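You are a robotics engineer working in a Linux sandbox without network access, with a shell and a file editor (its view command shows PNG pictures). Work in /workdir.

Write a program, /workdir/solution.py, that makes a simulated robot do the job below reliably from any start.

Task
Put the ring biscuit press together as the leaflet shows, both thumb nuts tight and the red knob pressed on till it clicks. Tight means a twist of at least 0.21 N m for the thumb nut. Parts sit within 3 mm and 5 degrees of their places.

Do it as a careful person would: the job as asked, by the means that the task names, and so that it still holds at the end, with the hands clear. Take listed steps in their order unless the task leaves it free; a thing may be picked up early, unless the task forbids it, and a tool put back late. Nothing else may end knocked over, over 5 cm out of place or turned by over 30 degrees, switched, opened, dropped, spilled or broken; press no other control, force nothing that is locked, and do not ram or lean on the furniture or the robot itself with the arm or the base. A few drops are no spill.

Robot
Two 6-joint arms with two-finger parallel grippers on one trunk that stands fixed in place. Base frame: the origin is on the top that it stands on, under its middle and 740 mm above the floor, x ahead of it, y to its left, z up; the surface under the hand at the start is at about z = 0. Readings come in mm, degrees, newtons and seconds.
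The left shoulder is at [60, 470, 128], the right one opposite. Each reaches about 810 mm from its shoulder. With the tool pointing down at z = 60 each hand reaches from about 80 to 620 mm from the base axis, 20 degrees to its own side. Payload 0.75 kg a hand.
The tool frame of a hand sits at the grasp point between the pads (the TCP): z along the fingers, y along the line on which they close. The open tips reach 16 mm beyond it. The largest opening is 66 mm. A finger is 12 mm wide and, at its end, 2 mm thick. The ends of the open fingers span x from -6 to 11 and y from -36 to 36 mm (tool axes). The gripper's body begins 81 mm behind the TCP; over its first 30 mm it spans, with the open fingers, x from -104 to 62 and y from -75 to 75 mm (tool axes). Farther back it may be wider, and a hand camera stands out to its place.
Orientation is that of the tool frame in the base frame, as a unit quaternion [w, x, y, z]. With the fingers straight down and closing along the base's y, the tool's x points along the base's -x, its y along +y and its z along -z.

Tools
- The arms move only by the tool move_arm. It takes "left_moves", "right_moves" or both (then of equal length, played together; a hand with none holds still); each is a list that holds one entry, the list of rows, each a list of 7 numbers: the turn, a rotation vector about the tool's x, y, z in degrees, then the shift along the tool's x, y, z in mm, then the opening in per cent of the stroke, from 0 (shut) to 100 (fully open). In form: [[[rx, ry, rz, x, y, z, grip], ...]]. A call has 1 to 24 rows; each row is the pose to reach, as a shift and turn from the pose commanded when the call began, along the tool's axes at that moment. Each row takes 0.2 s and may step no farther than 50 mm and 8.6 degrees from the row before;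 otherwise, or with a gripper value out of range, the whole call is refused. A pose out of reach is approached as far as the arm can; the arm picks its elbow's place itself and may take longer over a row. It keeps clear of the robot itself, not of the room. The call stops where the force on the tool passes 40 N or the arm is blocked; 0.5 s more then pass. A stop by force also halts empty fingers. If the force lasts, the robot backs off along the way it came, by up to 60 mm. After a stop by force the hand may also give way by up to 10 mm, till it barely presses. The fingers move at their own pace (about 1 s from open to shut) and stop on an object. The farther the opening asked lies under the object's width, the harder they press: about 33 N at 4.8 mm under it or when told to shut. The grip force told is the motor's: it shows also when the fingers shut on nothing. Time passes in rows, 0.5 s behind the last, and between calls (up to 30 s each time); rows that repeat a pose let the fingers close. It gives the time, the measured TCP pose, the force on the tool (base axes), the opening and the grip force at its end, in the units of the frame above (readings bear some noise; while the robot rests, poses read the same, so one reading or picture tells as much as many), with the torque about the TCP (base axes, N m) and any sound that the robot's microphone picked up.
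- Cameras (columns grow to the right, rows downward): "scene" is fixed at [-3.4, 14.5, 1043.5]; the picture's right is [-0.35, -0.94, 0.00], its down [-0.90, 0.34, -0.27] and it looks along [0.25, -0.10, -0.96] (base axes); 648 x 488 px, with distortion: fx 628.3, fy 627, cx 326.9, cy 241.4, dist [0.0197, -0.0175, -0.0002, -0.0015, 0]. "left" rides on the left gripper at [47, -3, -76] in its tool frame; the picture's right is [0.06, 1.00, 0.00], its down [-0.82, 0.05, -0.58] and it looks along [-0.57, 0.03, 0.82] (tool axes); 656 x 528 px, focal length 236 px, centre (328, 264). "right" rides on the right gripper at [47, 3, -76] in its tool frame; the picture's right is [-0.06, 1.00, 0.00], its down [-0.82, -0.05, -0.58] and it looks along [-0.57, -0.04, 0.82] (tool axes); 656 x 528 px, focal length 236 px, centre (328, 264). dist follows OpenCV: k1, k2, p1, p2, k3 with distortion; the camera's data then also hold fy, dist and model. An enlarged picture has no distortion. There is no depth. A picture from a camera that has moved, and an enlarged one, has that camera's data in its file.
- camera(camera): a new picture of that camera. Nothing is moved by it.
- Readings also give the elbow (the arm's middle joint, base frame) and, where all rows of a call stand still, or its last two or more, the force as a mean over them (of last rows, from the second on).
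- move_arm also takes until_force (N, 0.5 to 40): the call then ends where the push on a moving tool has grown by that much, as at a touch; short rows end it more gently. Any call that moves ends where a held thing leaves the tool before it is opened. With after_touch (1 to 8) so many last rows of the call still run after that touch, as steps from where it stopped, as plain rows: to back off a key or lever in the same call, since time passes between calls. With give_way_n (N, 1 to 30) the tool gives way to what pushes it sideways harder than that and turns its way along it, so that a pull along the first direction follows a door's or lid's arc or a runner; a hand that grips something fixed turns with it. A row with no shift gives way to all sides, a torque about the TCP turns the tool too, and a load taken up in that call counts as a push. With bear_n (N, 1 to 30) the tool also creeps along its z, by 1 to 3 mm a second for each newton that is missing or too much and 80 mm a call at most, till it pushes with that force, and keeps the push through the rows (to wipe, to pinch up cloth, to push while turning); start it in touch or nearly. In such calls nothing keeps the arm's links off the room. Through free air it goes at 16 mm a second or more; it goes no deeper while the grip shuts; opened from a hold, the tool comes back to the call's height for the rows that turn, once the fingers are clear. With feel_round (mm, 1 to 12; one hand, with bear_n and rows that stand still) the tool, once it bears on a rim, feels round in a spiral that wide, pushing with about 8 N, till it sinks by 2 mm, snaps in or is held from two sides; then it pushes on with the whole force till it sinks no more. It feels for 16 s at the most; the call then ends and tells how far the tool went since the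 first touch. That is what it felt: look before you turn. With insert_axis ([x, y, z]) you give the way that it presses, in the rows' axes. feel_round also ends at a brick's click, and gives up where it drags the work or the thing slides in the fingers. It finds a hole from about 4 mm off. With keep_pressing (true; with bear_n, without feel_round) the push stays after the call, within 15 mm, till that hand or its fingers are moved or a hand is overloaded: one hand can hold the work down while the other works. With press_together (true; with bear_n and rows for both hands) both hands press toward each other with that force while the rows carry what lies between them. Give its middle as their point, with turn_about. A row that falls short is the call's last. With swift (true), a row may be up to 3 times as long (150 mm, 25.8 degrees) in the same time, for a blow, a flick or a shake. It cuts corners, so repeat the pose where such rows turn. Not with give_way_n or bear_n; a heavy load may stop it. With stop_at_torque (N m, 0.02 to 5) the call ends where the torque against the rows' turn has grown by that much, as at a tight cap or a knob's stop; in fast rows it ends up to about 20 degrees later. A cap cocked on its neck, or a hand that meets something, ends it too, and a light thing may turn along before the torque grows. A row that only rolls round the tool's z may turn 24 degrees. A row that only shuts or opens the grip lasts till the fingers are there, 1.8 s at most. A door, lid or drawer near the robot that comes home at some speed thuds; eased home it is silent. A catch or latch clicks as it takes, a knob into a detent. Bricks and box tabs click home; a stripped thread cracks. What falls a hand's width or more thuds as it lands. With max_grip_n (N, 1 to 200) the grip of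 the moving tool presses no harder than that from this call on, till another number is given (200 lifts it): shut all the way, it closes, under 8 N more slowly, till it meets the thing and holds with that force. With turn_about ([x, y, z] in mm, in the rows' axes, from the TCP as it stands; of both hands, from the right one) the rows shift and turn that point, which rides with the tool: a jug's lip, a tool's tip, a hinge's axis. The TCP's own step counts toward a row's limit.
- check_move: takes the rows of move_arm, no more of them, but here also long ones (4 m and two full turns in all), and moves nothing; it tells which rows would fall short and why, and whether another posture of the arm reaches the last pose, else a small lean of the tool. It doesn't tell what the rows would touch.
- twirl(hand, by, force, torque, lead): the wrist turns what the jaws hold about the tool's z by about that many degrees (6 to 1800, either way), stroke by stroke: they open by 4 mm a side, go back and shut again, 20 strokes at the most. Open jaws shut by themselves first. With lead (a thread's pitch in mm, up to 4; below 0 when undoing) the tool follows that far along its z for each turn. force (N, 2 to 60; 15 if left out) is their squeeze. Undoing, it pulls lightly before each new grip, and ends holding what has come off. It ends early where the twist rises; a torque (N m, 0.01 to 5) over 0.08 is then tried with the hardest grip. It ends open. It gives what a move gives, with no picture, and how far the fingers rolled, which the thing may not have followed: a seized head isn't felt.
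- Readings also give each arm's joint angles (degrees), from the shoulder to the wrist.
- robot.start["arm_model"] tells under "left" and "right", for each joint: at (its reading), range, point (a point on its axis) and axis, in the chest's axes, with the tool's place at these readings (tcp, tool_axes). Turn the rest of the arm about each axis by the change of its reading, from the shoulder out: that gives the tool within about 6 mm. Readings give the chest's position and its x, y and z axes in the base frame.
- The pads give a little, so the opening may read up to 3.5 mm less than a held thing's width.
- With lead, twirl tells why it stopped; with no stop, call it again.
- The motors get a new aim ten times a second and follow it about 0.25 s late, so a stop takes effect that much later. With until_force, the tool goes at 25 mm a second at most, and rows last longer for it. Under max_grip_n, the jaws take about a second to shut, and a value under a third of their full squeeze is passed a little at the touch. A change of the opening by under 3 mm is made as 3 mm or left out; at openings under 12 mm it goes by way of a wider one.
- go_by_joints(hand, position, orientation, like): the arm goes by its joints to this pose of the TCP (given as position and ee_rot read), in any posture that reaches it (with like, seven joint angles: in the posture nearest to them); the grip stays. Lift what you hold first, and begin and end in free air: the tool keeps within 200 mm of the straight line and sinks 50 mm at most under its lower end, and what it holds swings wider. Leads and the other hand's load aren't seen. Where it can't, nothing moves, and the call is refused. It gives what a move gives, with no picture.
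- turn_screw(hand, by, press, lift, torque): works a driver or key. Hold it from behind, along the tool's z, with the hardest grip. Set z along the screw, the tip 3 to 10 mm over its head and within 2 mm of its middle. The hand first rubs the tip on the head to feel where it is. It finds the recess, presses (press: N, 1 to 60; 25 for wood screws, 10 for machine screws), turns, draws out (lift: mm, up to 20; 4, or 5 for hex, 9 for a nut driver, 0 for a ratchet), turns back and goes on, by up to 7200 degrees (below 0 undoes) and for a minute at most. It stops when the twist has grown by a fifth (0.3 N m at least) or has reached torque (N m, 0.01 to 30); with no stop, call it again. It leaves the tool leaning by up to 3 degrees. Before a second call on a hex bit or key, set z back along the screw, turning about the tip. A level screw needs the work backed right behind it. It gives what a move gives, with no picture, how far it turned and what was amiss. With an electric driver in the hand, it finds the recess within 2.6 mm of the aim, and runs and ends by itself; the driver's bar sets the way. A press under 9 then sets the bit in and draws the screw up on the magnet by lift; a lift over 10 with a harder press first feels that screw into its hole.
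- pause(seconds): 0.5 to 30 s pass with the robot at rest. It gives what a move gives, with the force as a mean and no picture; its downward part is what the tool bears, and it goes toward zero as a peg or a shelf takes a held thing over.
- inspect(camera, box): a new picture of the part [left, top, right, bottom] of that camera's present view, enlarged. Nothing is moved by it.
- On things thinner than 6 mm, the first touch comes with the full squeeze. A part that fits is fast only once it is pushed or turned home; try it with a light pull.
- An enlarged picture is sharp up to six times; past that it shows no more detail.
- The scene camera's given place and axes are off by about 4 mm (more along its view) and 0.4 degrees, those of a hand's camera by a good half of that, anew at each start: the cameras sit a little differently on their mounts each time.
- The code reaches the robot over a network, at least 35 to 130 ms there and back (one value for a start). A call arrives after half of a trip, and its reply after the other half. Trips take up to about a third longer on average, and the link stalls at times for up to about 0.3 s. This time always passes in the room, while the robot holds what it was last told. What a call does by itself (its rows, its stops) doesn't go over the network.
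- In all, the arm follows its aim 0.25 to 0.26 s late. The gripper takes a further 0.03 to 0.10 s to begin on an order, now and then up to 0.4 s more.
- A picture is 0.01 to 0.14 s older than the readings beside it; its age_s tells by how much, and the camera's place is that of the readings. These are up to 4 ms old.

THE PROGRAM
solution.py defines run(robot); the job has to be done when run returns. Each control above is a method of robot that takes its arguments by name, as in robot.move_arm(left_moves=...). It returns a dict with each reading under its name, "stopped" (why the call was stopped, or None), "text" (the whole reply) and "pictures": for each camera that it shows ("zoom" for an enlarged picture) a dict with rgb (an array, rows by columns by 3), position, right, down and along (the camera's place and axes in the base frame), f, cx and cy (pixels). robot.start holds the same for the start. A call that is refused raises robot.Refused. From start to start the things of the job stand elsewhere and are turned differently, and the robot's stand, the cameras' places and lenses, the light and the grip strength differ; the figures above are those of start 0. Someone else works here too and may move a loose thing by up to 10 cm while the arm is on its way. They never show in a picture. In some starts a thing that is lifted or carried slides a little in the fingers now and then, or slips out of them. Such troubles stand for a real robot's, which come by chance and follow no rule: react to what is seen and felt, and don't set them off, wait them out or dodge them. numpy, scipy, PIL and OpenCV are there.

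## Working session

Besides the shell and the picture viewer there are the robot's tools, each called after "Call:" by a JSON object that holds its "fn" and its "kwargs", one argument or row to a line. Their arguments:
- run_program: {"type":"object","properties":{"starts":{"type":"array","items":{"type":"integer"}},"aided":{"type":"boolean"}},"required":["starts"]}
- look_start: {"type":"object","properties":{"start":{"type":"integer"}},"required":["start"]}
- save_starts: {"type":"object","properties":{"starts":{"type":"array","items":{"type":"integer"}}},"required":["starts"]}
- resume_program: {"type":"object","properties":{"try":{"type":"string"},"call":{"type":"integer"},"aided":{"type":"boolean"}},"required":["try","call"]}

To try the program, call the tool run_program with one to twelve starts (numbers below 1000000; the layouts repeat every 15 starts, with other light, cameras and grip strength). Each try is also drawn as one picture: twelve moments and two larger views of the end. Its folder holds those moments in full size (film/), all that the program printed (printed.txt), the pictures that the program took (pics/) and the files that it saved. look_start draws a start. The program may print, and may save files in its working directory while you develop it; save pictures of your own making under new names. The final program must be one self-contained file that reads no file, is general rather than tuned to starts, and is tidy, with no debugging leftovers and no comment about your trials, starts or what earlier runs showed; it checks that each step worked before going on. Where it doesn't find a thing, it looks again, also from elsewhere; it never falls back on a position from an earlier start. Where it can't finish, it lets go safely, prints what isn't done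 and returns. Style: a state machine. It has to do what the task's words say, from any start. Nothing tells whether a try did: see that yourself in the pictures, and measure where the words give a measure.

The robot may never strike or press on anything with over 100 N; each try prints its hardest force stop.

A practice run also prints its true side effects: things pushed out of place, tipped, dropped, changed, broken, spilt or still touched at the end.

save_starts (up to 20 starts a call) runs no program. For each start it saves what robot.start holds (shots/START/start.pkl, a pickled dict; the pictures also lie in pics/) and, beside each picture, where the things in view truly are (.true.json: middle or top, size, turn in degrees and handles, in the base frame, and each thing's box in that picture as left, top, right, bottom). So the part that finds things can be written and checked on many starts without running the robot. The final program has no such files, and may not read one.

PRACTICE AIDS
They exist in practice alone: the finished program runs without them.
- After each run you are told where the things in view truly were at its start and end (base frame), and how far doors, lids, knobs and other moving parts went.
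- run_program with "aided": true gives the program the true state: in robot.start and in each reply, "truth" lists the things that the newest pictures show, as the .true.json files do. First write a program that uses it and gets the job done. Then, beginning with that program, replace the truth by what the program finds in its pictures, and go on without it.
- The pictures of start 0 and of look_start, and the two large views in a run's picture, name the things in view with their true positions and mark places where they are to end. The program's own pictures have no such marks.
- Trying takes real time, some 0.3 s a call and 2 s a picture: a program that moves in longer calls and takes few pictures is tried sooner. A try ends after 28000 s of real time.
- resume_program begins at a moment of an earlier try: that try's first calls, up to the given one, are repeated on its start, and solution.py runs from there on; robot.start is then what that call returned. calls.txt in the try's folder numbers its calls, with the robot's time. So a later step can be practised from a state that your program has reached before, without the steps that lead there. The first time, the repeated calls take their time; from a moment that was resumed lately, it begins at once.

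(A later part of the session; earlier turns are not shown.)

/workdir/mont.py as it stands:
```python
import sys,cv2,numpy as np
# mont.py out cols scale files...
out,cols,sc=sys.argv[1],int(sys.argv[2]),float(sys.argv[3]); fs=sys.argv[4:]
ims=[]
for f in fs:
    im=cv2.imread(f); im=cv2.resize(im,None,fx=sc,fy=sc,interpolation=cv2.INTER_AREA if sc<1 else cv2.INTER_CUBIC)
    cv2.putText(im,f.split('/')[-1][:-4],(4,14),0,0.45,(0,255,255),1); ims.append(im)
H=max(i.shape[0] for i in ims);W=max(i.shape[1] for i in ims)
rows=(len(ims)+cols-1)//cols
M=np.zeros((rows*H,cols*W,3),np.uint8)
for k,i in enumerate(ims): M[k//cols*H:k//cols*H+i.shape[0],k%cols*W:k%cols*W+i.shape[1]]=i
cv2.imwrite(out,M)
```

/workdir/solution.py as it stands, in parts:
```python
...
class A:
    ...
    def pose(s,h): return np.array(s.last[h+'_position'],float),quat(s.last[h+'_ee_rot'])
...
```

View /workdir/runs/005_start2/film.png

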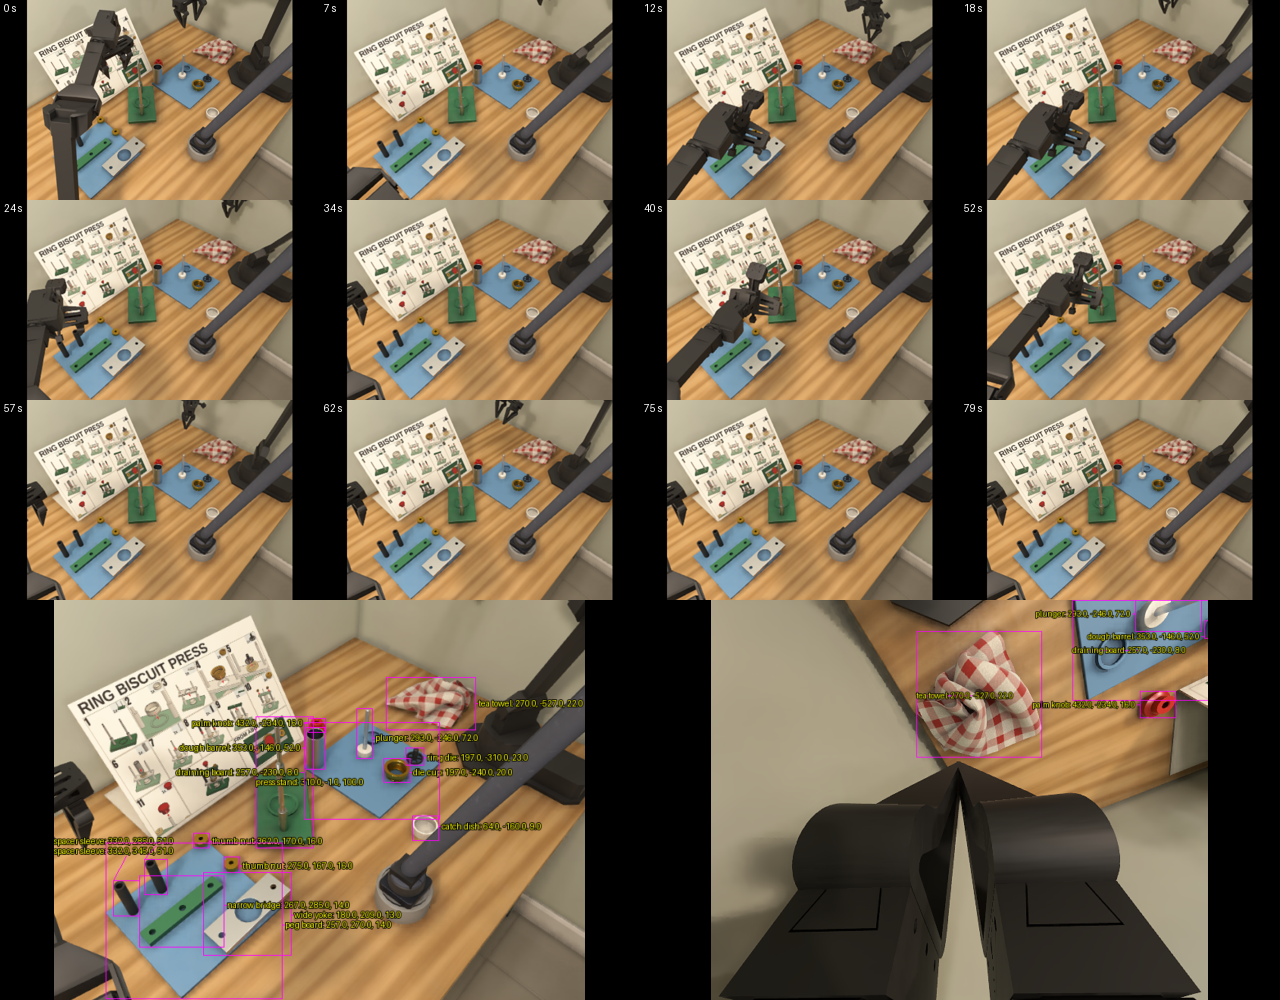

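View /workdir/view/a.png

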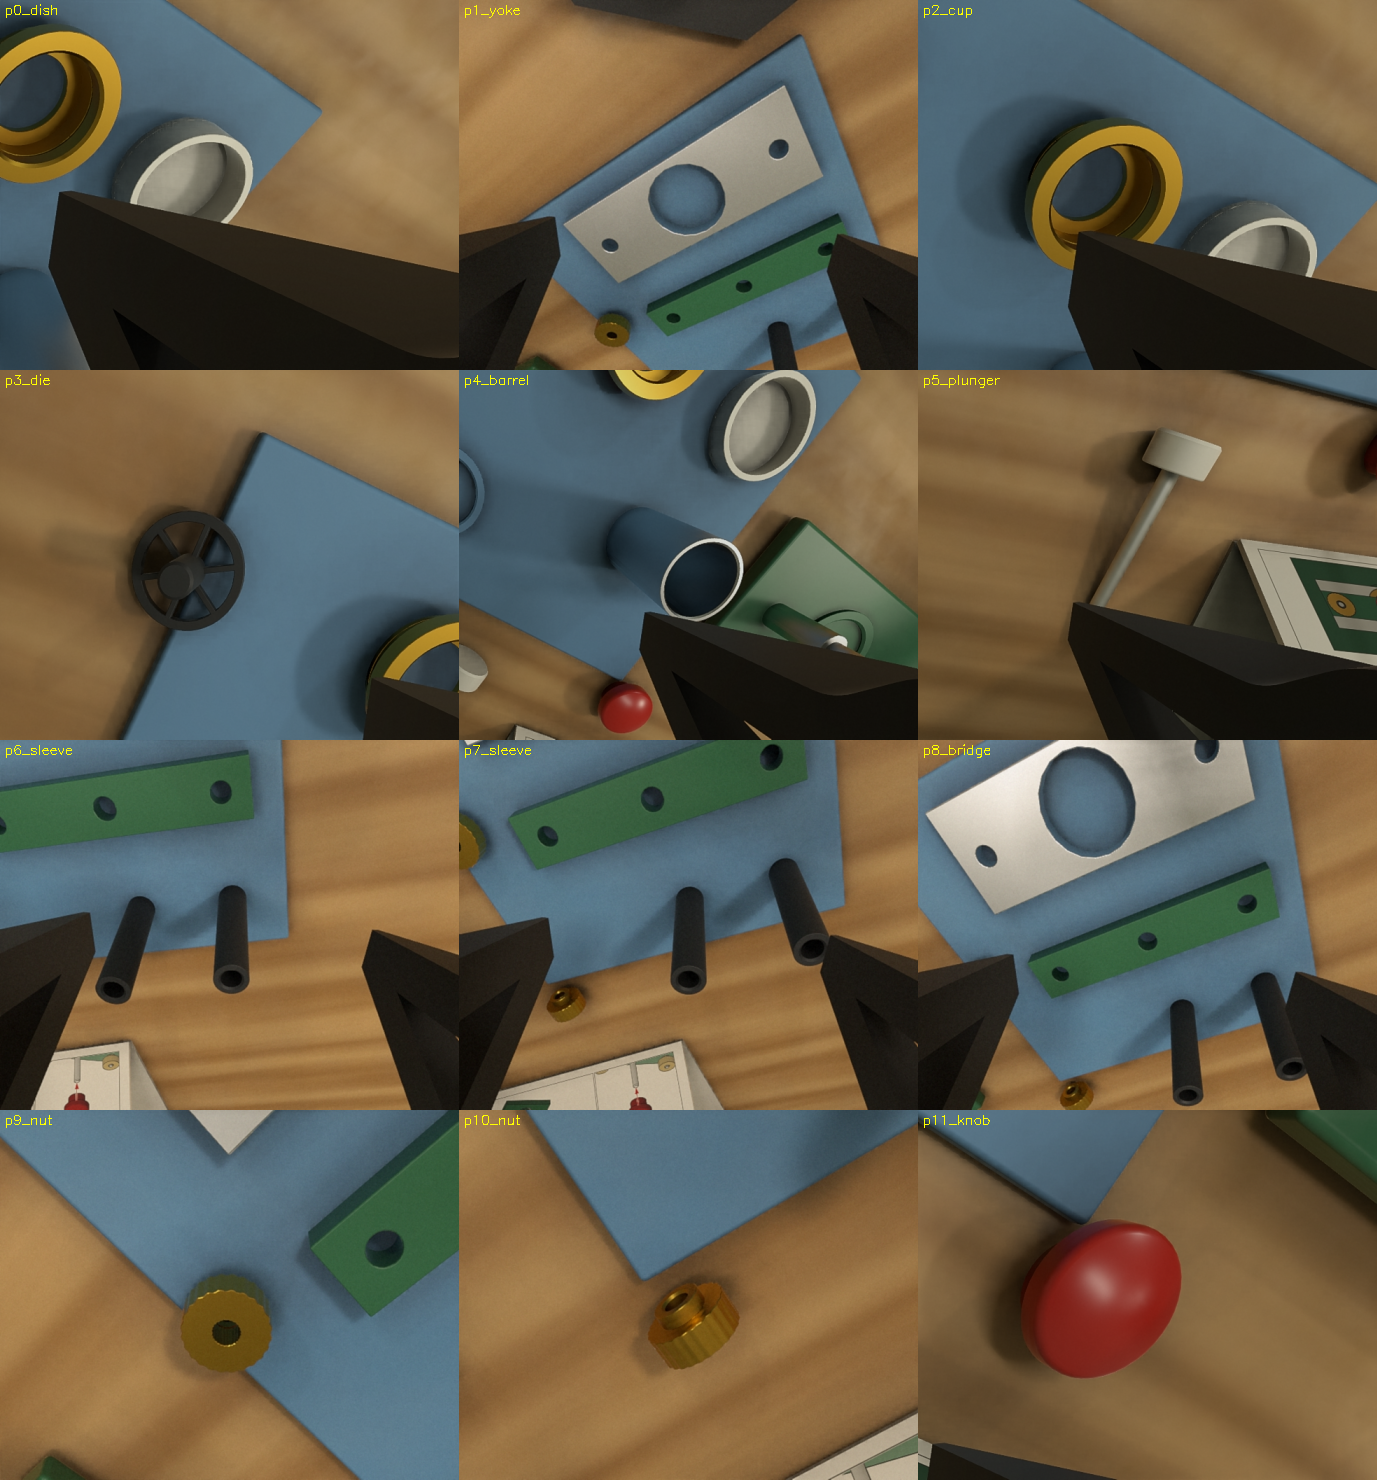

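```bash
cd /workdir; d=runs/005_start10; python3 mont.py view/a.png 3 0.7 $d/sl0.png $d/sl2.png $d/sl7.png $d/sr3.png $d/sc_stand.png runs/005_start2/p11_knob.png $d/fing_open.png $d/fing_half.png $d/fing_shut.png; python3 - <<'E'
import pickle
for s in (10,2):
  L=pickle.load(open(f'runs/005_start{s}/log.pkl','rb'))
  for p in L:
    if p['cam']=='right' and p['name'][0]=='p': print(s,p['name'],p['read']['right_elbow'],p['read']['right_joint angles'],p['read']['stopped'] and p['read']['stopped'][30:70])
E
```

```text
10 p0_dish [-4.0, -520.1, 422.9] [37.9, -26.6, 0.0, 113.6, 1.5, 86.9, 5.2]  the arm was blocked (upper arm on somet
10 p2_cup [-12.1, -521.0, 421.0] [35.6, -28.0, 0.0, 115.6, 1.2, 88.6, 5.2]  the arm was blocked (upper arm on somet
10 p3_die [-19.8, -522.0, 419.0] [33.2, -29.4, 0.0, 117.9, 1.3, 90.3, 6.5]  the arm was blocked; the commanded pose
10 p4_barrel [127.0, -418.9, 422.1] [37.4, 4.8, 0.0, 89.3, 2.5, 84.7, 2.8] None
10 p5_plunger [218.0, -417.8, 385.1] [18.2, 21.7, 0.0, 68.3, -0.4, 89.4, 3.9] None
10 p11_knob [232.9, -360.0, 355.0] [32.6, 30.8, 0.0, 54.5, 1.7, 93.9, 2.6] None
2 p0_dish [-53.0, -576.0, 392.1] [43.3, -41.6, 0.0, 123.3, 2.6, 93.6, -1.1]  the arm was blocked (upper arm on somet
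2 p2_cup [-116.1, -458.9, 377.8] [-3.5, -46.4, 0.0, 124.9, 1.3, 97.1, -18.3] None
2 p3_die [-117.3, -362.9, 354.1] [-31.1, -53.7, 0.0, 126.3, 1.7, 102.9, -35.9] None
2 p4_barrel [50.9, -469.2, 434.0] [-5.9, -13.0, 0.0, 105.1, -0.2, 83.6, -9.8] None
2 p5_plunger [-44.0, -440.0, 414.0] [-16.0, -32.0, 0.0, 118.4, -0.3, 89.0, -15.8] None
2 p11_knob [49.9, -465.9, 434.0] [-20.3, -13.3, 0.0, 103.7, 0.0, 84.8, -7.5]  the force on the tool passed its limit 
```

View /workdir/view/a.png

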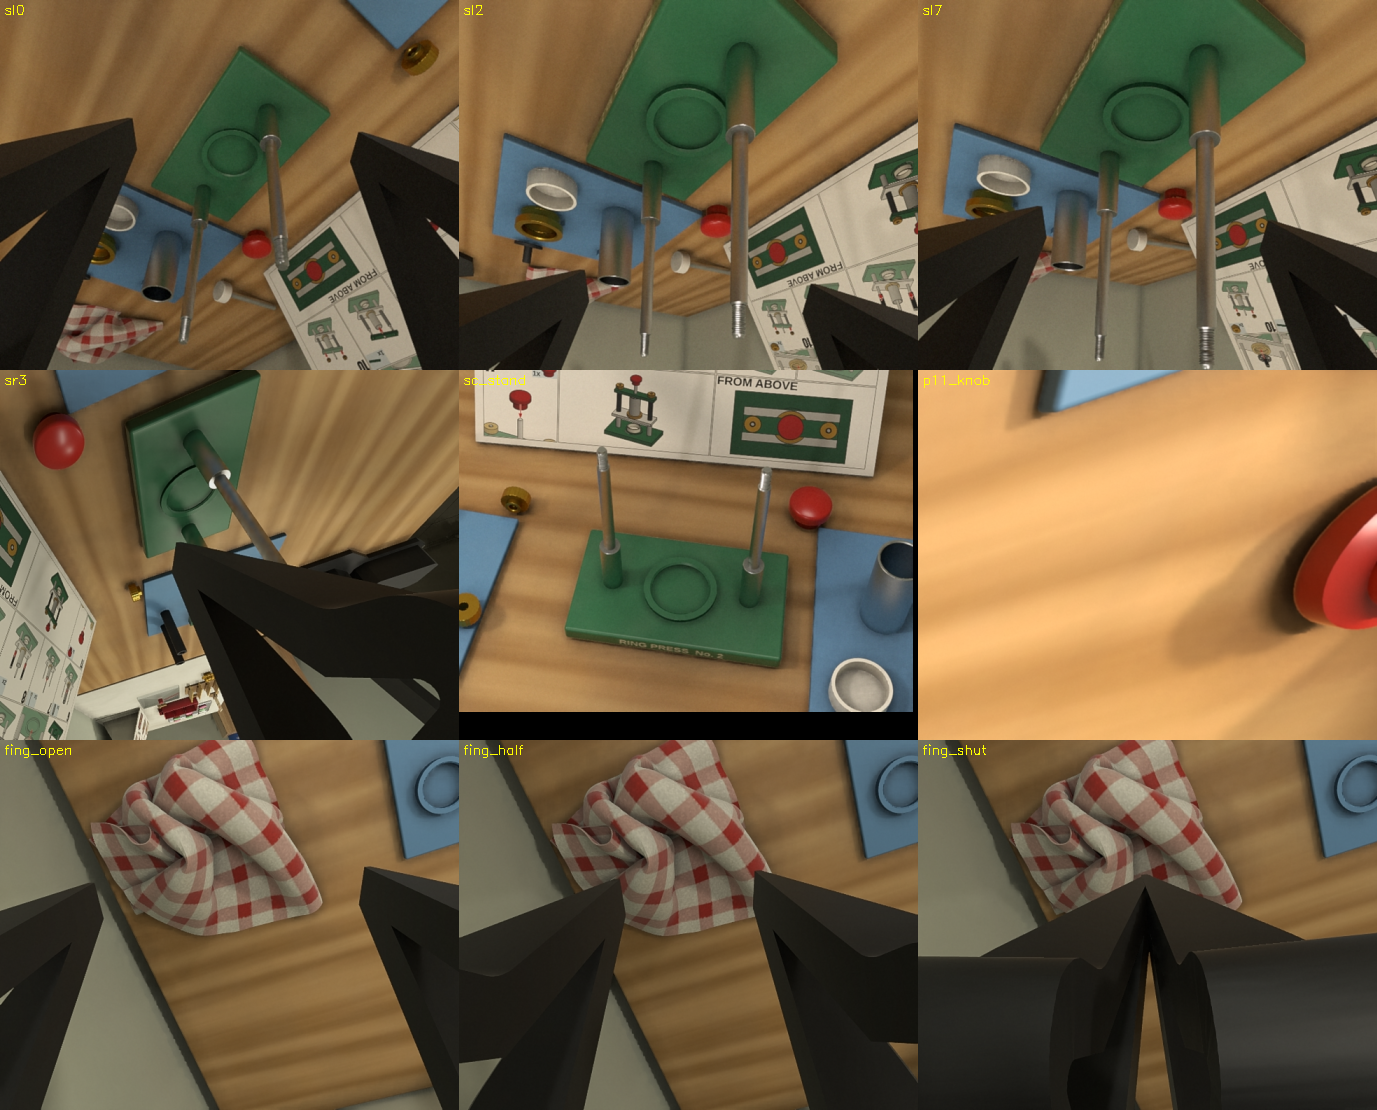

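```bash
cd /workdir
mkdir -p src; cat > src/a_geom.py <<'E'
import time

import cv2
import numpy as np
from scipy.spatial.transform import Rotation

X, Y, Z = np.eye(3)


# ---------------------------------------------------------------- geometry

def unit(v):
    v = np.asarray(v, float)
    return v / np.maximum(np.linalg.norm(v, axis=-1, keepdims=True), 1e-12)


def norm(v):
    return float(np.linalg.norm(v))


def rot(vector):
    """Rotation matrix of a rotation vector in degrees."""
    return cv2.Rodrigues(np.radians(np.asarray(vector, float)))[0]


def rotvec(R):
    return np.degrees(Rotation.from_matrix(R).as_rotvec())


def angle(a, b):
    return float(np.degrees(np.arccos(np.clip(unit(a) @ unit(b), -1, 1))))


def swing(a, b):
    """The smallest rotation that takes direction a to direction b."""
    axis = np.cross(unit(a), unit(b))
    if norm(axis) < 1e-9:
        axis = np.cross(a, X if abs(unit(a)[0]) < 0.9 else Y)
    return rot(unit(axis) * angle(a, b))


def heading(v):
    return float(np.degrees(np.arctan2(v[1], v[0])))


def level(azimuth):
    return np.array([np.cos(np.radians(azimuth)), np.sin(np.radians(azimuth)), 0.0])


def wrap(degrees):
    return (degrees + 180.0) % 360.0 - 180.0


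class Pose:
    """A rigid transform; p in mm."""

    def __init__(self, R=None, p=(0, 0, 0)):
        self.R = np.eye(3) if R is None else np.array(R, float)
        self.p = np.array(p, float)

    def __matmul__(self, other):
        return Pose(self.R @ other.R, self.R @ other.p + self.p)

    def __call__(self, points):
        return np.asarray(points, float) @ self.R.T + self.p

    def local(self, points):
        return (np.asarray(points, float) - self.p) @ self.R

    def inv(self):
        return Pose(self.R.T, -self.R.T @ self.p)

    def shifted(self, shift):
        return Pose(self.R, self.p + shift)

    def turned(self, R, pivot):
        return Pose(R @ self.R, R @ (self.p - pivot) + pivot)

    def toward(self, other, share):
        return Pose(rot(rotvec(other.R @ self.R.T) * share) @ self.R, self.p + (other.p - self.p) * share)

    def gap(self, other):
        """Distance (mm) and turn (degrees) to another pose."""
        return norm(other.p - self.p), norm(rotvec(other.R @ self.R.T))

    @property
    def axis(self):
        return self.R[:, 2]


E
cat > src/b_shapes.py <<'E'
# ---------------------------------------------------------------- shapes

def slab(start, step, low, high):
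    """Where rays start + t * step lie between two bounds, as an interval of t."""
    step = np.where(np.abs(step) < 1e-9, 1e-9, step)
    a, b = (low - start) / step, (high - start) / step
    return np.minimum(a, b), np.maximum(a, b)


def disc(start, step, centre, radius):
    """Where rays lie within a circle of the xy plane, as an interval of t."""
    ox, oy = start[:, 0] - centre[0], start[:, 1] - centre[1]
    a = step[:, 0] ** 2 + step[:, 1] ** 2 + 1e-12
    b = (ox * step[:, 0] + oy * step[:, 1]) / a
    square = b * b - (ox * ox + oy * oy - radius * radius) / a
    root = np.sqrt(np.maximum(square, 0))
    return np.where(square > 0, -b - root, np.inf), np.where(square > 0, -b + root, -np.inf)


class Solid:
    """An upright prism: a disc (size is its radius) or a rectangle (size: half sides), with round holes."""

    def __init__(self, size, low, high, centre=(0, 0), holes=()):
        self.size, self.low, self.high = size, low, high
        self.centre, self.holes = np.array(centre, float), holes
        self.round = np.isscalar(size)

    def blocks(self, start, step):
        near, far = slab(start[:, 2], step[:, 2], self.low, self.high)
        spans = [disc(start, step, self.centre, self.size)] if self.round else [
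            slab(start[:, i] - self.centre[i], step[:, i], -self.size[i], self.size[i]) for i in (0, 1)]
        for a, b in spans + [(0.0, 1.0)]:
            near, far = np.maximum(near, a), np.minimum(far, b)
        hit = near < far
        for centre, radius in self.holes:
            a, b = disc(start, step, centre, radius)
            hit &= ~((a <= near) & (b >= far))
        return hit

    def distance(self, points):
        """Signed distance of points, holes left aside."""
        flat = points[..., :2] - self.centre
        up = np.maximum(self.low - points[..., 2], points[..., 2] - self.high)
        if self.round:
            sides = [np.hypot(flat[..., 0], flat[..., 1]) - self.size, up]
        else:
            sides = [np.abs(flat[..., 0]) - self.size[0], np.abs(flat[..., 1]) - self.size[1], up]
        return np.sqrt(sum(np.maximum(s, 0) ** 2 for s in sides)) + np.minimum(np.maximum.reduce(sides), 0)


class Shape:
    """The solids of a thing and the edges that it shows in a picture."""

    def __init__(self):
        self.solids, self.rings, self.walls, self.lines, self.fillets = [], [], [], [], []

    def turned(self, profile, centre=(0, 0), smooth=()):
        """Add a turned body. The (radius, z) profile runs out along the bottom, up the outside and back in.
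        The corners listed in smooth show only where they are the outline."""
        points = np.array(profile, float)
        for i, point in enumerate(points):
            before, after = points[i - 1], points[(i + 1) % len(points)]
            normals = [unit([d[1], -d[0]]) for d in (point - before, after - point)]
            if point[0] > 0:
                self.rings.append((centre, point, normals, i in smooth))
            if normals[1][0] > 0.05:
                self.walls.append((centre, point, after, normals[1]))
        heights = np.unique(points[:, 1])
        for low, high in zip(heights, heights[1:]):
            radii = sorted(min(np.interp([low, high], *np.array(sorted([a[::-1], b[::-1]], key=tuple)).T))
                           for a, b in zip(points, np.roll(points, -1, 0))
                           if min(a[1], b[1]) <= low and max(a[1], b[1]) >= high)
            holes = [(centre, radii[0])] if radii[0] > 0 else []
            self.solids.append(Solid(radii[-1], low, high, centre, holes))
        return self

    def plate(self, length, width, height, holes=(), fillet=0.0):
        """Add a plate with its bottom at z = 0; holes are (x, radius) along its middle line."""
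        half, middle = np.array([length, width, height]) / 2, np.array([0, 0, height / 2])
        for along in range(3):
            i, j = [k for k in range(3) if k != along]
            for a, b in ((1, 1), (1, -1), (-1, 1), (-1, -1)):
                first, second, reach = np.eye(3)[i] * a, np.eye(3)[j] * b, np.eye(3)[along] * (half - fillet)
                at = middle + (first + second) * (half - fillet)
                (self.fillets if fillet else self.lines).append((at - reach, at + reach, first, second, fillet))
        for x, radius in holes:
            for z, face in ((0, -1), (height, 1)):
                self.rings.append(((x, 0), np.array([radius, z]), [np.array([-1, 0]), np.array([0, face])], False))
        shave = 0.3 * fillet
        self.solids.append(Solid(half[:2] - shave, 0, height - shave, holes=[((x, 0), r) for x, r in holes]))
        return self

    def edges(self, eye, spacing):
        """Points on the edges that face an eye, with their tangents and the directions out of the solid."""
        found = []

        def add_line(a, b, out):
            count = max(int(norm(b - a) / spacing), 1)
            points = a + np.outer((np.arange(count) + 0.5) / count, b - a)
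            found.append((points, np.tile(unit(b - a), (count, 1)), np.tile(out, (count, 1))))

        for centre, (radius, z), normals, smooth in self.rings:
            count = max(int(2 * np.pi * radius / spacing), 10)
            turn = (np.arange(count) + 0.5) * 2 * np.pi / count
            radial = np.stack([np.cos(turn), np.sin(turn), 0 * turn], 1)
            points = radial * radius + [centre[0], centre[1], z]
            faces = [radial * n[0] + Z * n[1] for n in normals]
            front = [np.sum(face * (eye - points), 1) > 0 for face in faces]
            keep = front[0] ^ front[1] if smooth else front[0] | front[1]
            tangents = np.stack([-radial[:, 1], radial[:, 0], 0 * turn], 1)
            found.append((points[keep], tangents[keep], unit(faces[0] + faces[1])[keep]))
        for centre, a, b, normal in self.walls:
            to_eye = eye - [centre[0], centre[1], a[1]]
            cosine = (a[0] - to_eye[2] * normal[1] / normal[0]) / max(np.hypot(*to_eye[:2]), 1e-6)
            if abs(cosine) < 1:
                for side in (1, -1):
                    radial = level(heading(to_eye) + side * np.degrees(np.arccos(cosine)))
                    ends = [radial * r + [centre[0], centre[1], z] for r, z in (a, b)]
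                    add_line(*ends, radial * normal[0] + Z * normal[1])
        for a, b, first, second, _ in self.lines:
            if max(first @ (eye - a), second @ (eye - a)) > 0:
                add_line(a, b, unit(first + second))
        for a, b, first, second, radius in self.fillets:
            u, v = first @ (eye - a), second @ (eye - a)
            if u * v < 0:
                out = unit(first * abs(v) + second * abs(u))
                add_line(a + radius * out, b + radius * out, out)
        return [np.concatenate(part) for part in zip(*found)]

    def blocks(self, start, step):
        return np.logical_or.reduce([solid.blocks(start, step) for solid in self.solids])

    def distance(self, points):
        return np.minimum.reduce([solid.distance(points) for solid in self.solids])


class Body:
    """A shape at a pose."""

    def __init__(self, kind, pose):
        self.kind, self.pose, self.shape = kind, pose, SHAPES[kind]

    def moved(self, motion):
        return Body(self.kind, motion @ self.pose)

    def blocks(self, points, eye):
        start = self.pose.local(points)
        return self.shape.blocks(start, self.pose.local(eye) - start)

    def distance(self, points):
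        return self.shape.distance(self.pose.local(points))

    @property
    def height(self):
        return max(solid.high for solid in self.shape.solids)

    @property
    def middle(self):
        return self.pose(Z * self.height / 2)


E
cat > /tmp/dims.py <<'E'
D=dict(base_h=14,fil=2.5,ring_o=33,ring_i=27,ring_h=18,post_x=62,sh_r=9,sh_h=62,post_r=5.5,post_h=178,th_r=4.5,top=200,base_l=190,base_w=110,
 dish_o=25,dish_i=22,dish_h=18,dish_f=3,
 yoke_hx=62,yoke_hr=6.2,yoke_br=24,
 br_hx=62,br_hr=6.2,br_cr=6,
 cup_o=28,cup_lo=23.5,cup_fz=14,cup_i=21,cup_li=16,cup_lz=10,cup_h=23,
 die_o=20,die_i=17,die_t=4,die_s=6,die_h=30,
 bar_o=20,bar_i=18,bar_h=88,
 pl_o=17,pl_t=16,pl_r=5,pl_h=128,
 sl_o=9,sl_i=6.2,sl_h=85,
 nut_o=13.7,nut_hub=8,nut_z=5,nut_i=4.2,nut_h=16,
 kn_o=21,kn_hub=13,kn_z=16,kn_z2=26,kn_i=5)
def shapes(D):
    g=type('g',(),D); S={}
    s=Shape().plate(g.base_l,g.base_w,g.base_h,fillet=g.fil).turned([(g.ring_i,g.base_h),(g.ring_o,g.base_h),(g.ring_o,g.ring_h),(g.ring_i,g.ring_h)])
    for x in(-g.post_x,g.post_x):
        s.turned([(0,g.base_h),(g.sh_r,g.base_h),(g.sh_r,g.sh_h),(g.post_r,g.sh_h),(g.post_r,g.post_h),(g.th_r,g.post_h),(g.th_r,g.top),(0,g.top)],(x,0))
    S['stand']=s
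    S['dish']=Shape().turned([(0,0),(g.dish_o,0),(g.dish_o,g.dish_h),(g.dish_i,g.dish_h),(g.dish_i,g.dish_f),(0,g.dish_f)])
    S['yoke']=Shape().plate(156,58,10,[(-g.yoke_hx,g.yoke_hr),(0,g.yoke_br),(g.yoke_hx,g.yoke_hr)])
    S['bridge']=Shape().plate(156,30,12,[(-g.br_hx,g.br_hr),(0,g.br_cr),(g.br_hx,g.br_hr)])
    S['cup']=Shape().turned([(g.cup_li,0),(g.cup_lo,0),(g.cup_lo,g.cup_fz),(g.cup_o,g.cup_fz),(g.cup_o,g.cup_h),(g.cup_i,g.cup_h),(g.cup_i,g.cup_lz),(g.cup_li,g.cup_lz)])
    S['die']=Shape().turned([(g.die_i,0),(g.die_o,0),(g.die_o,g.die_t),(g.die_i,g.die_t)]).turned([(0,0),(g.die_s,0),(g.die_s,g.die_h),(0,g.die_h)])
    S['barrel']=Shape().turned([(g.bar_i,0),(g.bar_o,0),(g.bar_o,g.bar_h),(g.bar_i,g.bar_h)])
    S['plunger']=Shape().turned([(0,0),(g.pl_o,0),(g.pl_o,g.pl_t),(g.pl_r,g.pl_t),(g.pl_r,g.pl_h),(0,g.pl_h)])
    S['sleeve']=Shape().turned([(g.sl_i,0),(g.sl_o,0),(g.sl_o,g.sl_h),(g.sl_i,g.sl_h)])
    S['nut']=Shape().turned([(g.nut_i,0),(g.nut_hub,0),(g.nut_hub,g.nut_z),(g.nut_o,g.nut_z),(g.nut_o,g.nut_h),(g.nut_i,g.nut_h)])
    S['knob']=Shape().turned([(g.kn_i,0),(g.kn_hub,0),(g.kn_hub,g.kn_z),(g.kn_o,g.kn_z),(g.kn_o,g.kn_z2),(g.kn_o-3,g.kn_z2+3),(10,31.3),(0,32),(0,20),(g.kn_i,20)],smooth=(4,5,6))
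    S['board']=Shape().plate(220,220,8,fillet=1.5)
    return S
SHAPES=shapes(D)
E
cp /tmp/dims.py exp/dims.py
cat > src/d_fit.py <<'E'
# ---------------------------------------------------------------- pictures and edge fitting

class View:
    """A pinhole picture; the camera pose's axes are the picture's right, down and viewing direction."""

    def __init__(self, rgb, camera, f, centre, screens=(), valid=None):
        self.rgb, self.camera, self.f, self.centre = rgb, camera, f, np.array(centre, float)
        self.screens = list(screens)
        self.valid = np.ones(rgb.shape[:2], np.uint8) if valid is None else valid
        self._tone = None

    @property
    def tone(self):
        """The picture on a scale where dark and bright edges count alike."""
        if self._tone is None:
            self._tone = cv2.GaussianBlur(np.log(self.rgb.astype(np.float32) + 20), (0, 0), 0.7)
        return self._tone

    def project(self, points):
        local = self.camera.local(points)
        return self.centre + self.f * local[..., :2] / np.maximum(local[..., 2:], 1e-3)

    def ray(self, pixel):
        return unit(self.camera.R @ np.append((np.asarray(pixel) - self.centre) / self.f, 1))

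    def on_plane(self, pixel, z):
        ray = self.ray(pixel)
        return self.camera.p + ray * (z - self.camera.p[2]) / min(ray[2], -1e-3)

    def inside(self, pixels, margin=2):
        size = np.array(self.valid.shape[::-1])
        within = np.all((pixels >= margin) & (pixels < size - 1 - margin), -1)
        index = np.clip(pixels, 0, size - 1).astype(int)
        return within & (self.valid[index[..., 1], index[..., 0]] > 0)

    def scale(self, point):
        """Millimetres to the pixel at a point."""
        return max(self.camera.local(point)[2], 20.0) / self.f

    def aimed(self, point, grain, size):
        """The same picture from a camera turned straight at a point, with grain mm to the pixel there."""
        camera = self.camera.turned(swing(self.camera.axis, point - self.camera.p), self.camera.p)
        f, centre = norm(point - camera.p) / grain, (size - 1) / 2
        source = np.array([[self.f, 0, self.centre[0]], [0, self.f, self.centre[1]], [0, 0, 1]])
        target = np.array([[f, 0, centre], [0, f, centre], [0, 0, 1]])
        warp = target @ camera.R.T @ self.camera.R @ np.linalg.inv(source)
        shrink = grain / self.scale(point)
        rgb = cv2.GaussianBlur(self.rgb, (0, 0), 0.4 * shrink) if shrink > 1.3 else self.rgb
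        rgb = cv2.warpPerspective(rgb, warp, (size, size), borderMode=cv2.BORDER_REPLICATE)
        valid = cv2.warpPerspective(self.valid, warp, (size, size), flags=cv2.INTER_NEAREST)
        return View(rgb, camera, f, (centre, centre), self.screens, valid)

    def outline(self, bodies, others=(), step=5.0):
        """Visible edge points of bodies: their places, pixels and normals in the picture."""
        eye, found = self.camera.p, []
        for body in bodies:
            spacing = max(step * self.scale(body.middle), 0.5)
            points, tangents, outs = body.shape.edges(body.pose.local(eye), spacing)
            found.append((body.pose(points), tangents @ body.pose.R.T, outs @ body.pose.R.T))
        points, tangents, outs = [np.concatenate(part) for part in zip(*found)]
        keep = self.inside(self.project(points)) & (self.camera.local(points)[:, 2] > 10)
        points, tangents, lifted = points[keep], tangents[keep], (points + 0.25 * outs)[keep]
        for body in [*bodies, *others, *self.screens]:
            if len(points):
                keep = ~body.blocks(lifted, eye)
                points, tangents, lifted = points[keep], tangents[keep], lifted[keep]
        pixels = self.project(points)
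        along = unit(self.project(points + 0.05 * tangents) - pixels)
        return points, pixels, np.stack([-along[:, 1], along[:, 0]], 1)

    def contrast(self, pixels, normals, reach):
        """Edge strength along each normal, at offsets -reach ... reach pixels."""
        offsets = np.arange(-reach - 1, reach + 2, dtype=float)
        line = pixels[:, None] + normals[:, None] * offsets[None, :, None]
        along = np.stack([normals[:, 1], -normals[:, 0]], 1)[:, None]
        tone = sum(cv2.remap(self.tone, (line + along * t).astype(np.float32), None, cv2.INTER_LINEAR,
                             borderMode=cv2.BORDER_REPLICATE) for t in (-1.5, 0, 1.5)) / 3
        return np.linalg.norm(tone[:, 2:] - tone[:, :-2], axis=2) * self.inside(line[:, 1:-1], 1)

    def match(self, pixels, normals, spread):
        """For each edge point the offset to the likeliest edge in the picture, and how clear that edge is."""
        reach = int(np.ceil(2.2 * spread)) + 2
        strength = self.contrast(pixels, normals, reach)
        before, here, after = strength[:, :-2], strength[:, 1:-1], strength[:, 2:]
        peak = (here >= before) & (here > after)
        offsets = np.arange(1 - reach, reach) + 0.5 * (after - before) / np.maximum(2 * here - before - after, 1e-6)
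        clear = np.where(peak, here ** 2 / (here ** 2 + EDGE ** 2), 0)
        best = np.argmax(clear * np.exp(-0.5 * (np.where(peak, offsets, 0) / spread) ** 2), 1)
        rows = np.arange(len(pixels))
        return np.where(peak[rows, best], offsets[rows, best], 0), clear[rows, best]


EDGE = 0.09


class Fit:
    """The rigid motion that lays bodies on their edges in pictures, with the share of edge points that agree."""

    def __init__(self, motion, score=0.0, count=0, spread=None):
        self.motion, self.score, self.count = motion, score, count
        self.spread = np.full(6, np.inf) if spread is None else spread


def fit_edges(views, bodies, others=(), shift=5.0, turn=5.0, spreads=(6, 4, 2.5, 1.5, 1, 1), pivot=None, step=5.0):
    """Refine the common pose of bodies. shift (mm) and turn (degrees) say how far it may be off,
    in one number or along the base's axes; spreads are the search widths in pixels."""
    pivot = bodies[0].middle if pivot is None else pivot
    prior = np.diag(1 / np.concatenate([np.broadcast_to(shift, 3), np.radians(np.broadcast_to(turn, 3))]) ** 2)
    motion, fit = Pose(), None
    for spread in spreads:
        moved, centre, seen = [body.moved(motion) for body in bodies], motion(pivot), []
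        for view in views:
            points, pixels, normals = view.outline(moved, others, step)
            if len(points):
                offsets, clear = view.match(pixels, normals, spread)
                local = view.camera.local(points)
                slope = np.column_stack([normals, -np.sum(normals * local[:, :2], 1) / local[:, 2]])
                pull = (slope * view.f / local[:, 2:]) @ view.camera.R.T
                seen.append((np.hstack([pull, np.cross(points - centre, pull)]), offsets, clear))
        if sum(len(part[1]) for part in seen) < 12:
            return Fit(Pose())
        jacobian, offsets, clear = [np.concatenate(part) for part in zip(*seen)]
        so_far = np.concatenate([centre - pivot, np.radians(rotvec(motion.R))])
        change = np.zeros(6)
        for _ in range(4):
            weights = clear / (1 + ((offsets - jacobian @ change) / (0.6 * spread)) ** 2) ** 2 / (4 * spread ** 2)
            normal = (jacobian.T * weights) @ jacobian + prior
            change = np.linalg.solve(normal, jacobian.T @ (weights * offsets) - prior @ so_far)
        motion = motion.turned(rot(np.degrees(change[3:])), centre).shifted(change[:3])
        agree = clear * np.exp(-0.5 * ((offsets - jacobian @ change) / 0.9) ** 2)
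        fit = Fit(motion, float(agree.mean()), len(agree),
                  np.sqrt(np.diag(np.linalg.inv(normal))) * np.repeat([1, 180 / np.pi], 3))
    return fit


class Slider:
    """Finds where outlines fit best as they slide over a picture."""
    BINS = 8

    def __init__(self, view):
        self.view = view
        gx, gy = (cv2.Sobel(view.tone, cv2.CV_32F, *order, scale=0.25) for order in ((1, 0), (0, 1)))
        xx, xy, yy = (gx * gx).sum(2), (gx * gy).sum(2), (gy * gy).sum(2)
        inner = cv2.erode(view.valid, np.ones((5, 5), np.uint8))
        self.maps = []
        for turn in np.arange(self.BINS) * np.pi / self.BINS:
            c, s = np.cos(turn), np.sin(turn)
            across = c * c * xx + 2 * c * s * xy + s * s * yy
            response = across / (across + EDGE ** 2) * (across / (xx + yy + 1e-9)) ** 3 * inner
            self.maps.append(cv2.GaussianBlur(response.astype(np.float32), (0, 0), 0.8))

    def scores(self, pixels, normals, reach):
        """Mean edge response of an outline at all shifts up to reach pixels."""
        size = 2 * reach + 1
        maps = [cv2.copyMakeBorder(m, *[reach + 1] * 4, cv2.BORDER_CONSTANT, value=0.15) for m in self.maps]
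        bins = np.round(np.arctan2(normals[:, 1], normals[:, 0]) / np.pi * self.BINS).astype(int) % self.BINS
        total = np.zeros((size, size), np.float32)
        for (u, v), k in zip(np.round(pixels).astype(int) + 1, bins):
            total += maps[k][v:v + size, u:u + size]
        return total / max(len(pixels), 1)


E
cat > exp/off.py <<'E'
import sys,pickle,json,glob
G=globals()
for f in ['src/a_geom.py','src/b_shapes.py','exp/dims.py','src/d_fit.py']: exec(open('/workdir/'+f).read(),G)
np.set_printoptions(precision=2,suppress=True,linewidth=170)
def mkview(p):
    R=np.array([p['right'],p['down'],p['along']]).T; u,_,v=np.linalg.svd(R)
    return View(p['rgb'],Pose(u@v,p['position']),p['f'],(p['cx']-0.5,p['cy']-0.5))
def draw(view,bodies,others=(),sc=1,gamma=0.7):
    im=(255*(view.rgb[:,:,::-1]/255.)**gamma).astype(np.uint8)
    im=cv2.resize(im,None,fx=sc,fy=sc,interpolation=cv2.INTER_CUBIC)
    P,uv,n=view.outline(bodies,others,step=6/sc)
    for u in (uv+0.5)*sc-0.5: cv2.circle(im,(int(u[0]*16),int(u[1]*16)),12,(255,0,255),-1,cv2.LINE_AA,4)
    return im
def grid(ims,cols,path):
    H=max(i.shape[0] for i in ims);W=max(i.shape[1] for i in ims); rows=(len(ims)+cols-1)//cols
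    M=np.zeros((rows*H,cols*W,3),np.uint8)
    for k,i in enumerate(ims): M[k//cols*H:k//cols*H+i.shape[0],k%cols*W:k%cols*W+i.shape[1]]=i
    cv2.imwrite(path,M)
def loadpic(path):
    p=json.load(open(path[:-4]+'.json')); p['rgb']=cv2.imread(path)[:,:,::-1].copy(); return p
def slide(view,bodies,reach,others=()):
    P,uv,n=view.outline(bodies,others,step=6)
    S=Slider(view).scores(uv,n,reach); j,i=np.unravel_index(S.argmax(),S.shape)
    c=bodies[0].middle; px=view.project(c)
    return Pose(p=view.camera.p+view.ray(px+[i-reach,j-reach])*norm(c-view.camera.p)-c),S.max()
E
cat > /tmp/t1.py <<'E'
exec(open('/workdir/exp/off.py').read())
ims=[]
for p,c,yaw in [(loadpic('runs/003_start4/pics/006_zoom.png'),(257,-30,0),-90),([q for q in pickle.load(open('runs/005_start10/log.pkl','rb')) if q['name']=='sc_stand'][0],(317,51,0),-91)]:
    v=mkview(p); b=Body('stand',Pose(rot([0,0,yaw]),c))
    m,s=slide(v,[b],40); b=b.moved(m); print(m.p,s)
    f=fit_edges([v],[b],shift=10,turn=1); b=b.moved(f.motion); print(b.pose.p,rotvec(b.pose.R),f.score,f.count,f.spread)
    ims.append(draw(v,[b],sc=1.1))
grid(ims,2,'view/a.png')
E
python3 /tmp/t1.py
```

```text
[ 5.47 -1.29  2.57] 0.5592332
[262.65 -31.47   3.39] [  0.35  -0.52 -89.81] 0.561875415376816 1304 [0.26 0.06 0.57 0.04 0.07 0.07]
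[3.34 3.37 2.62] 0.5795007
[321.92  54.79   0.68] [ -0.02  -0.12 -91.11] 0.6086734413611614 748 [0.51 0.12 0.81 0.09 0.19 0.17]
```

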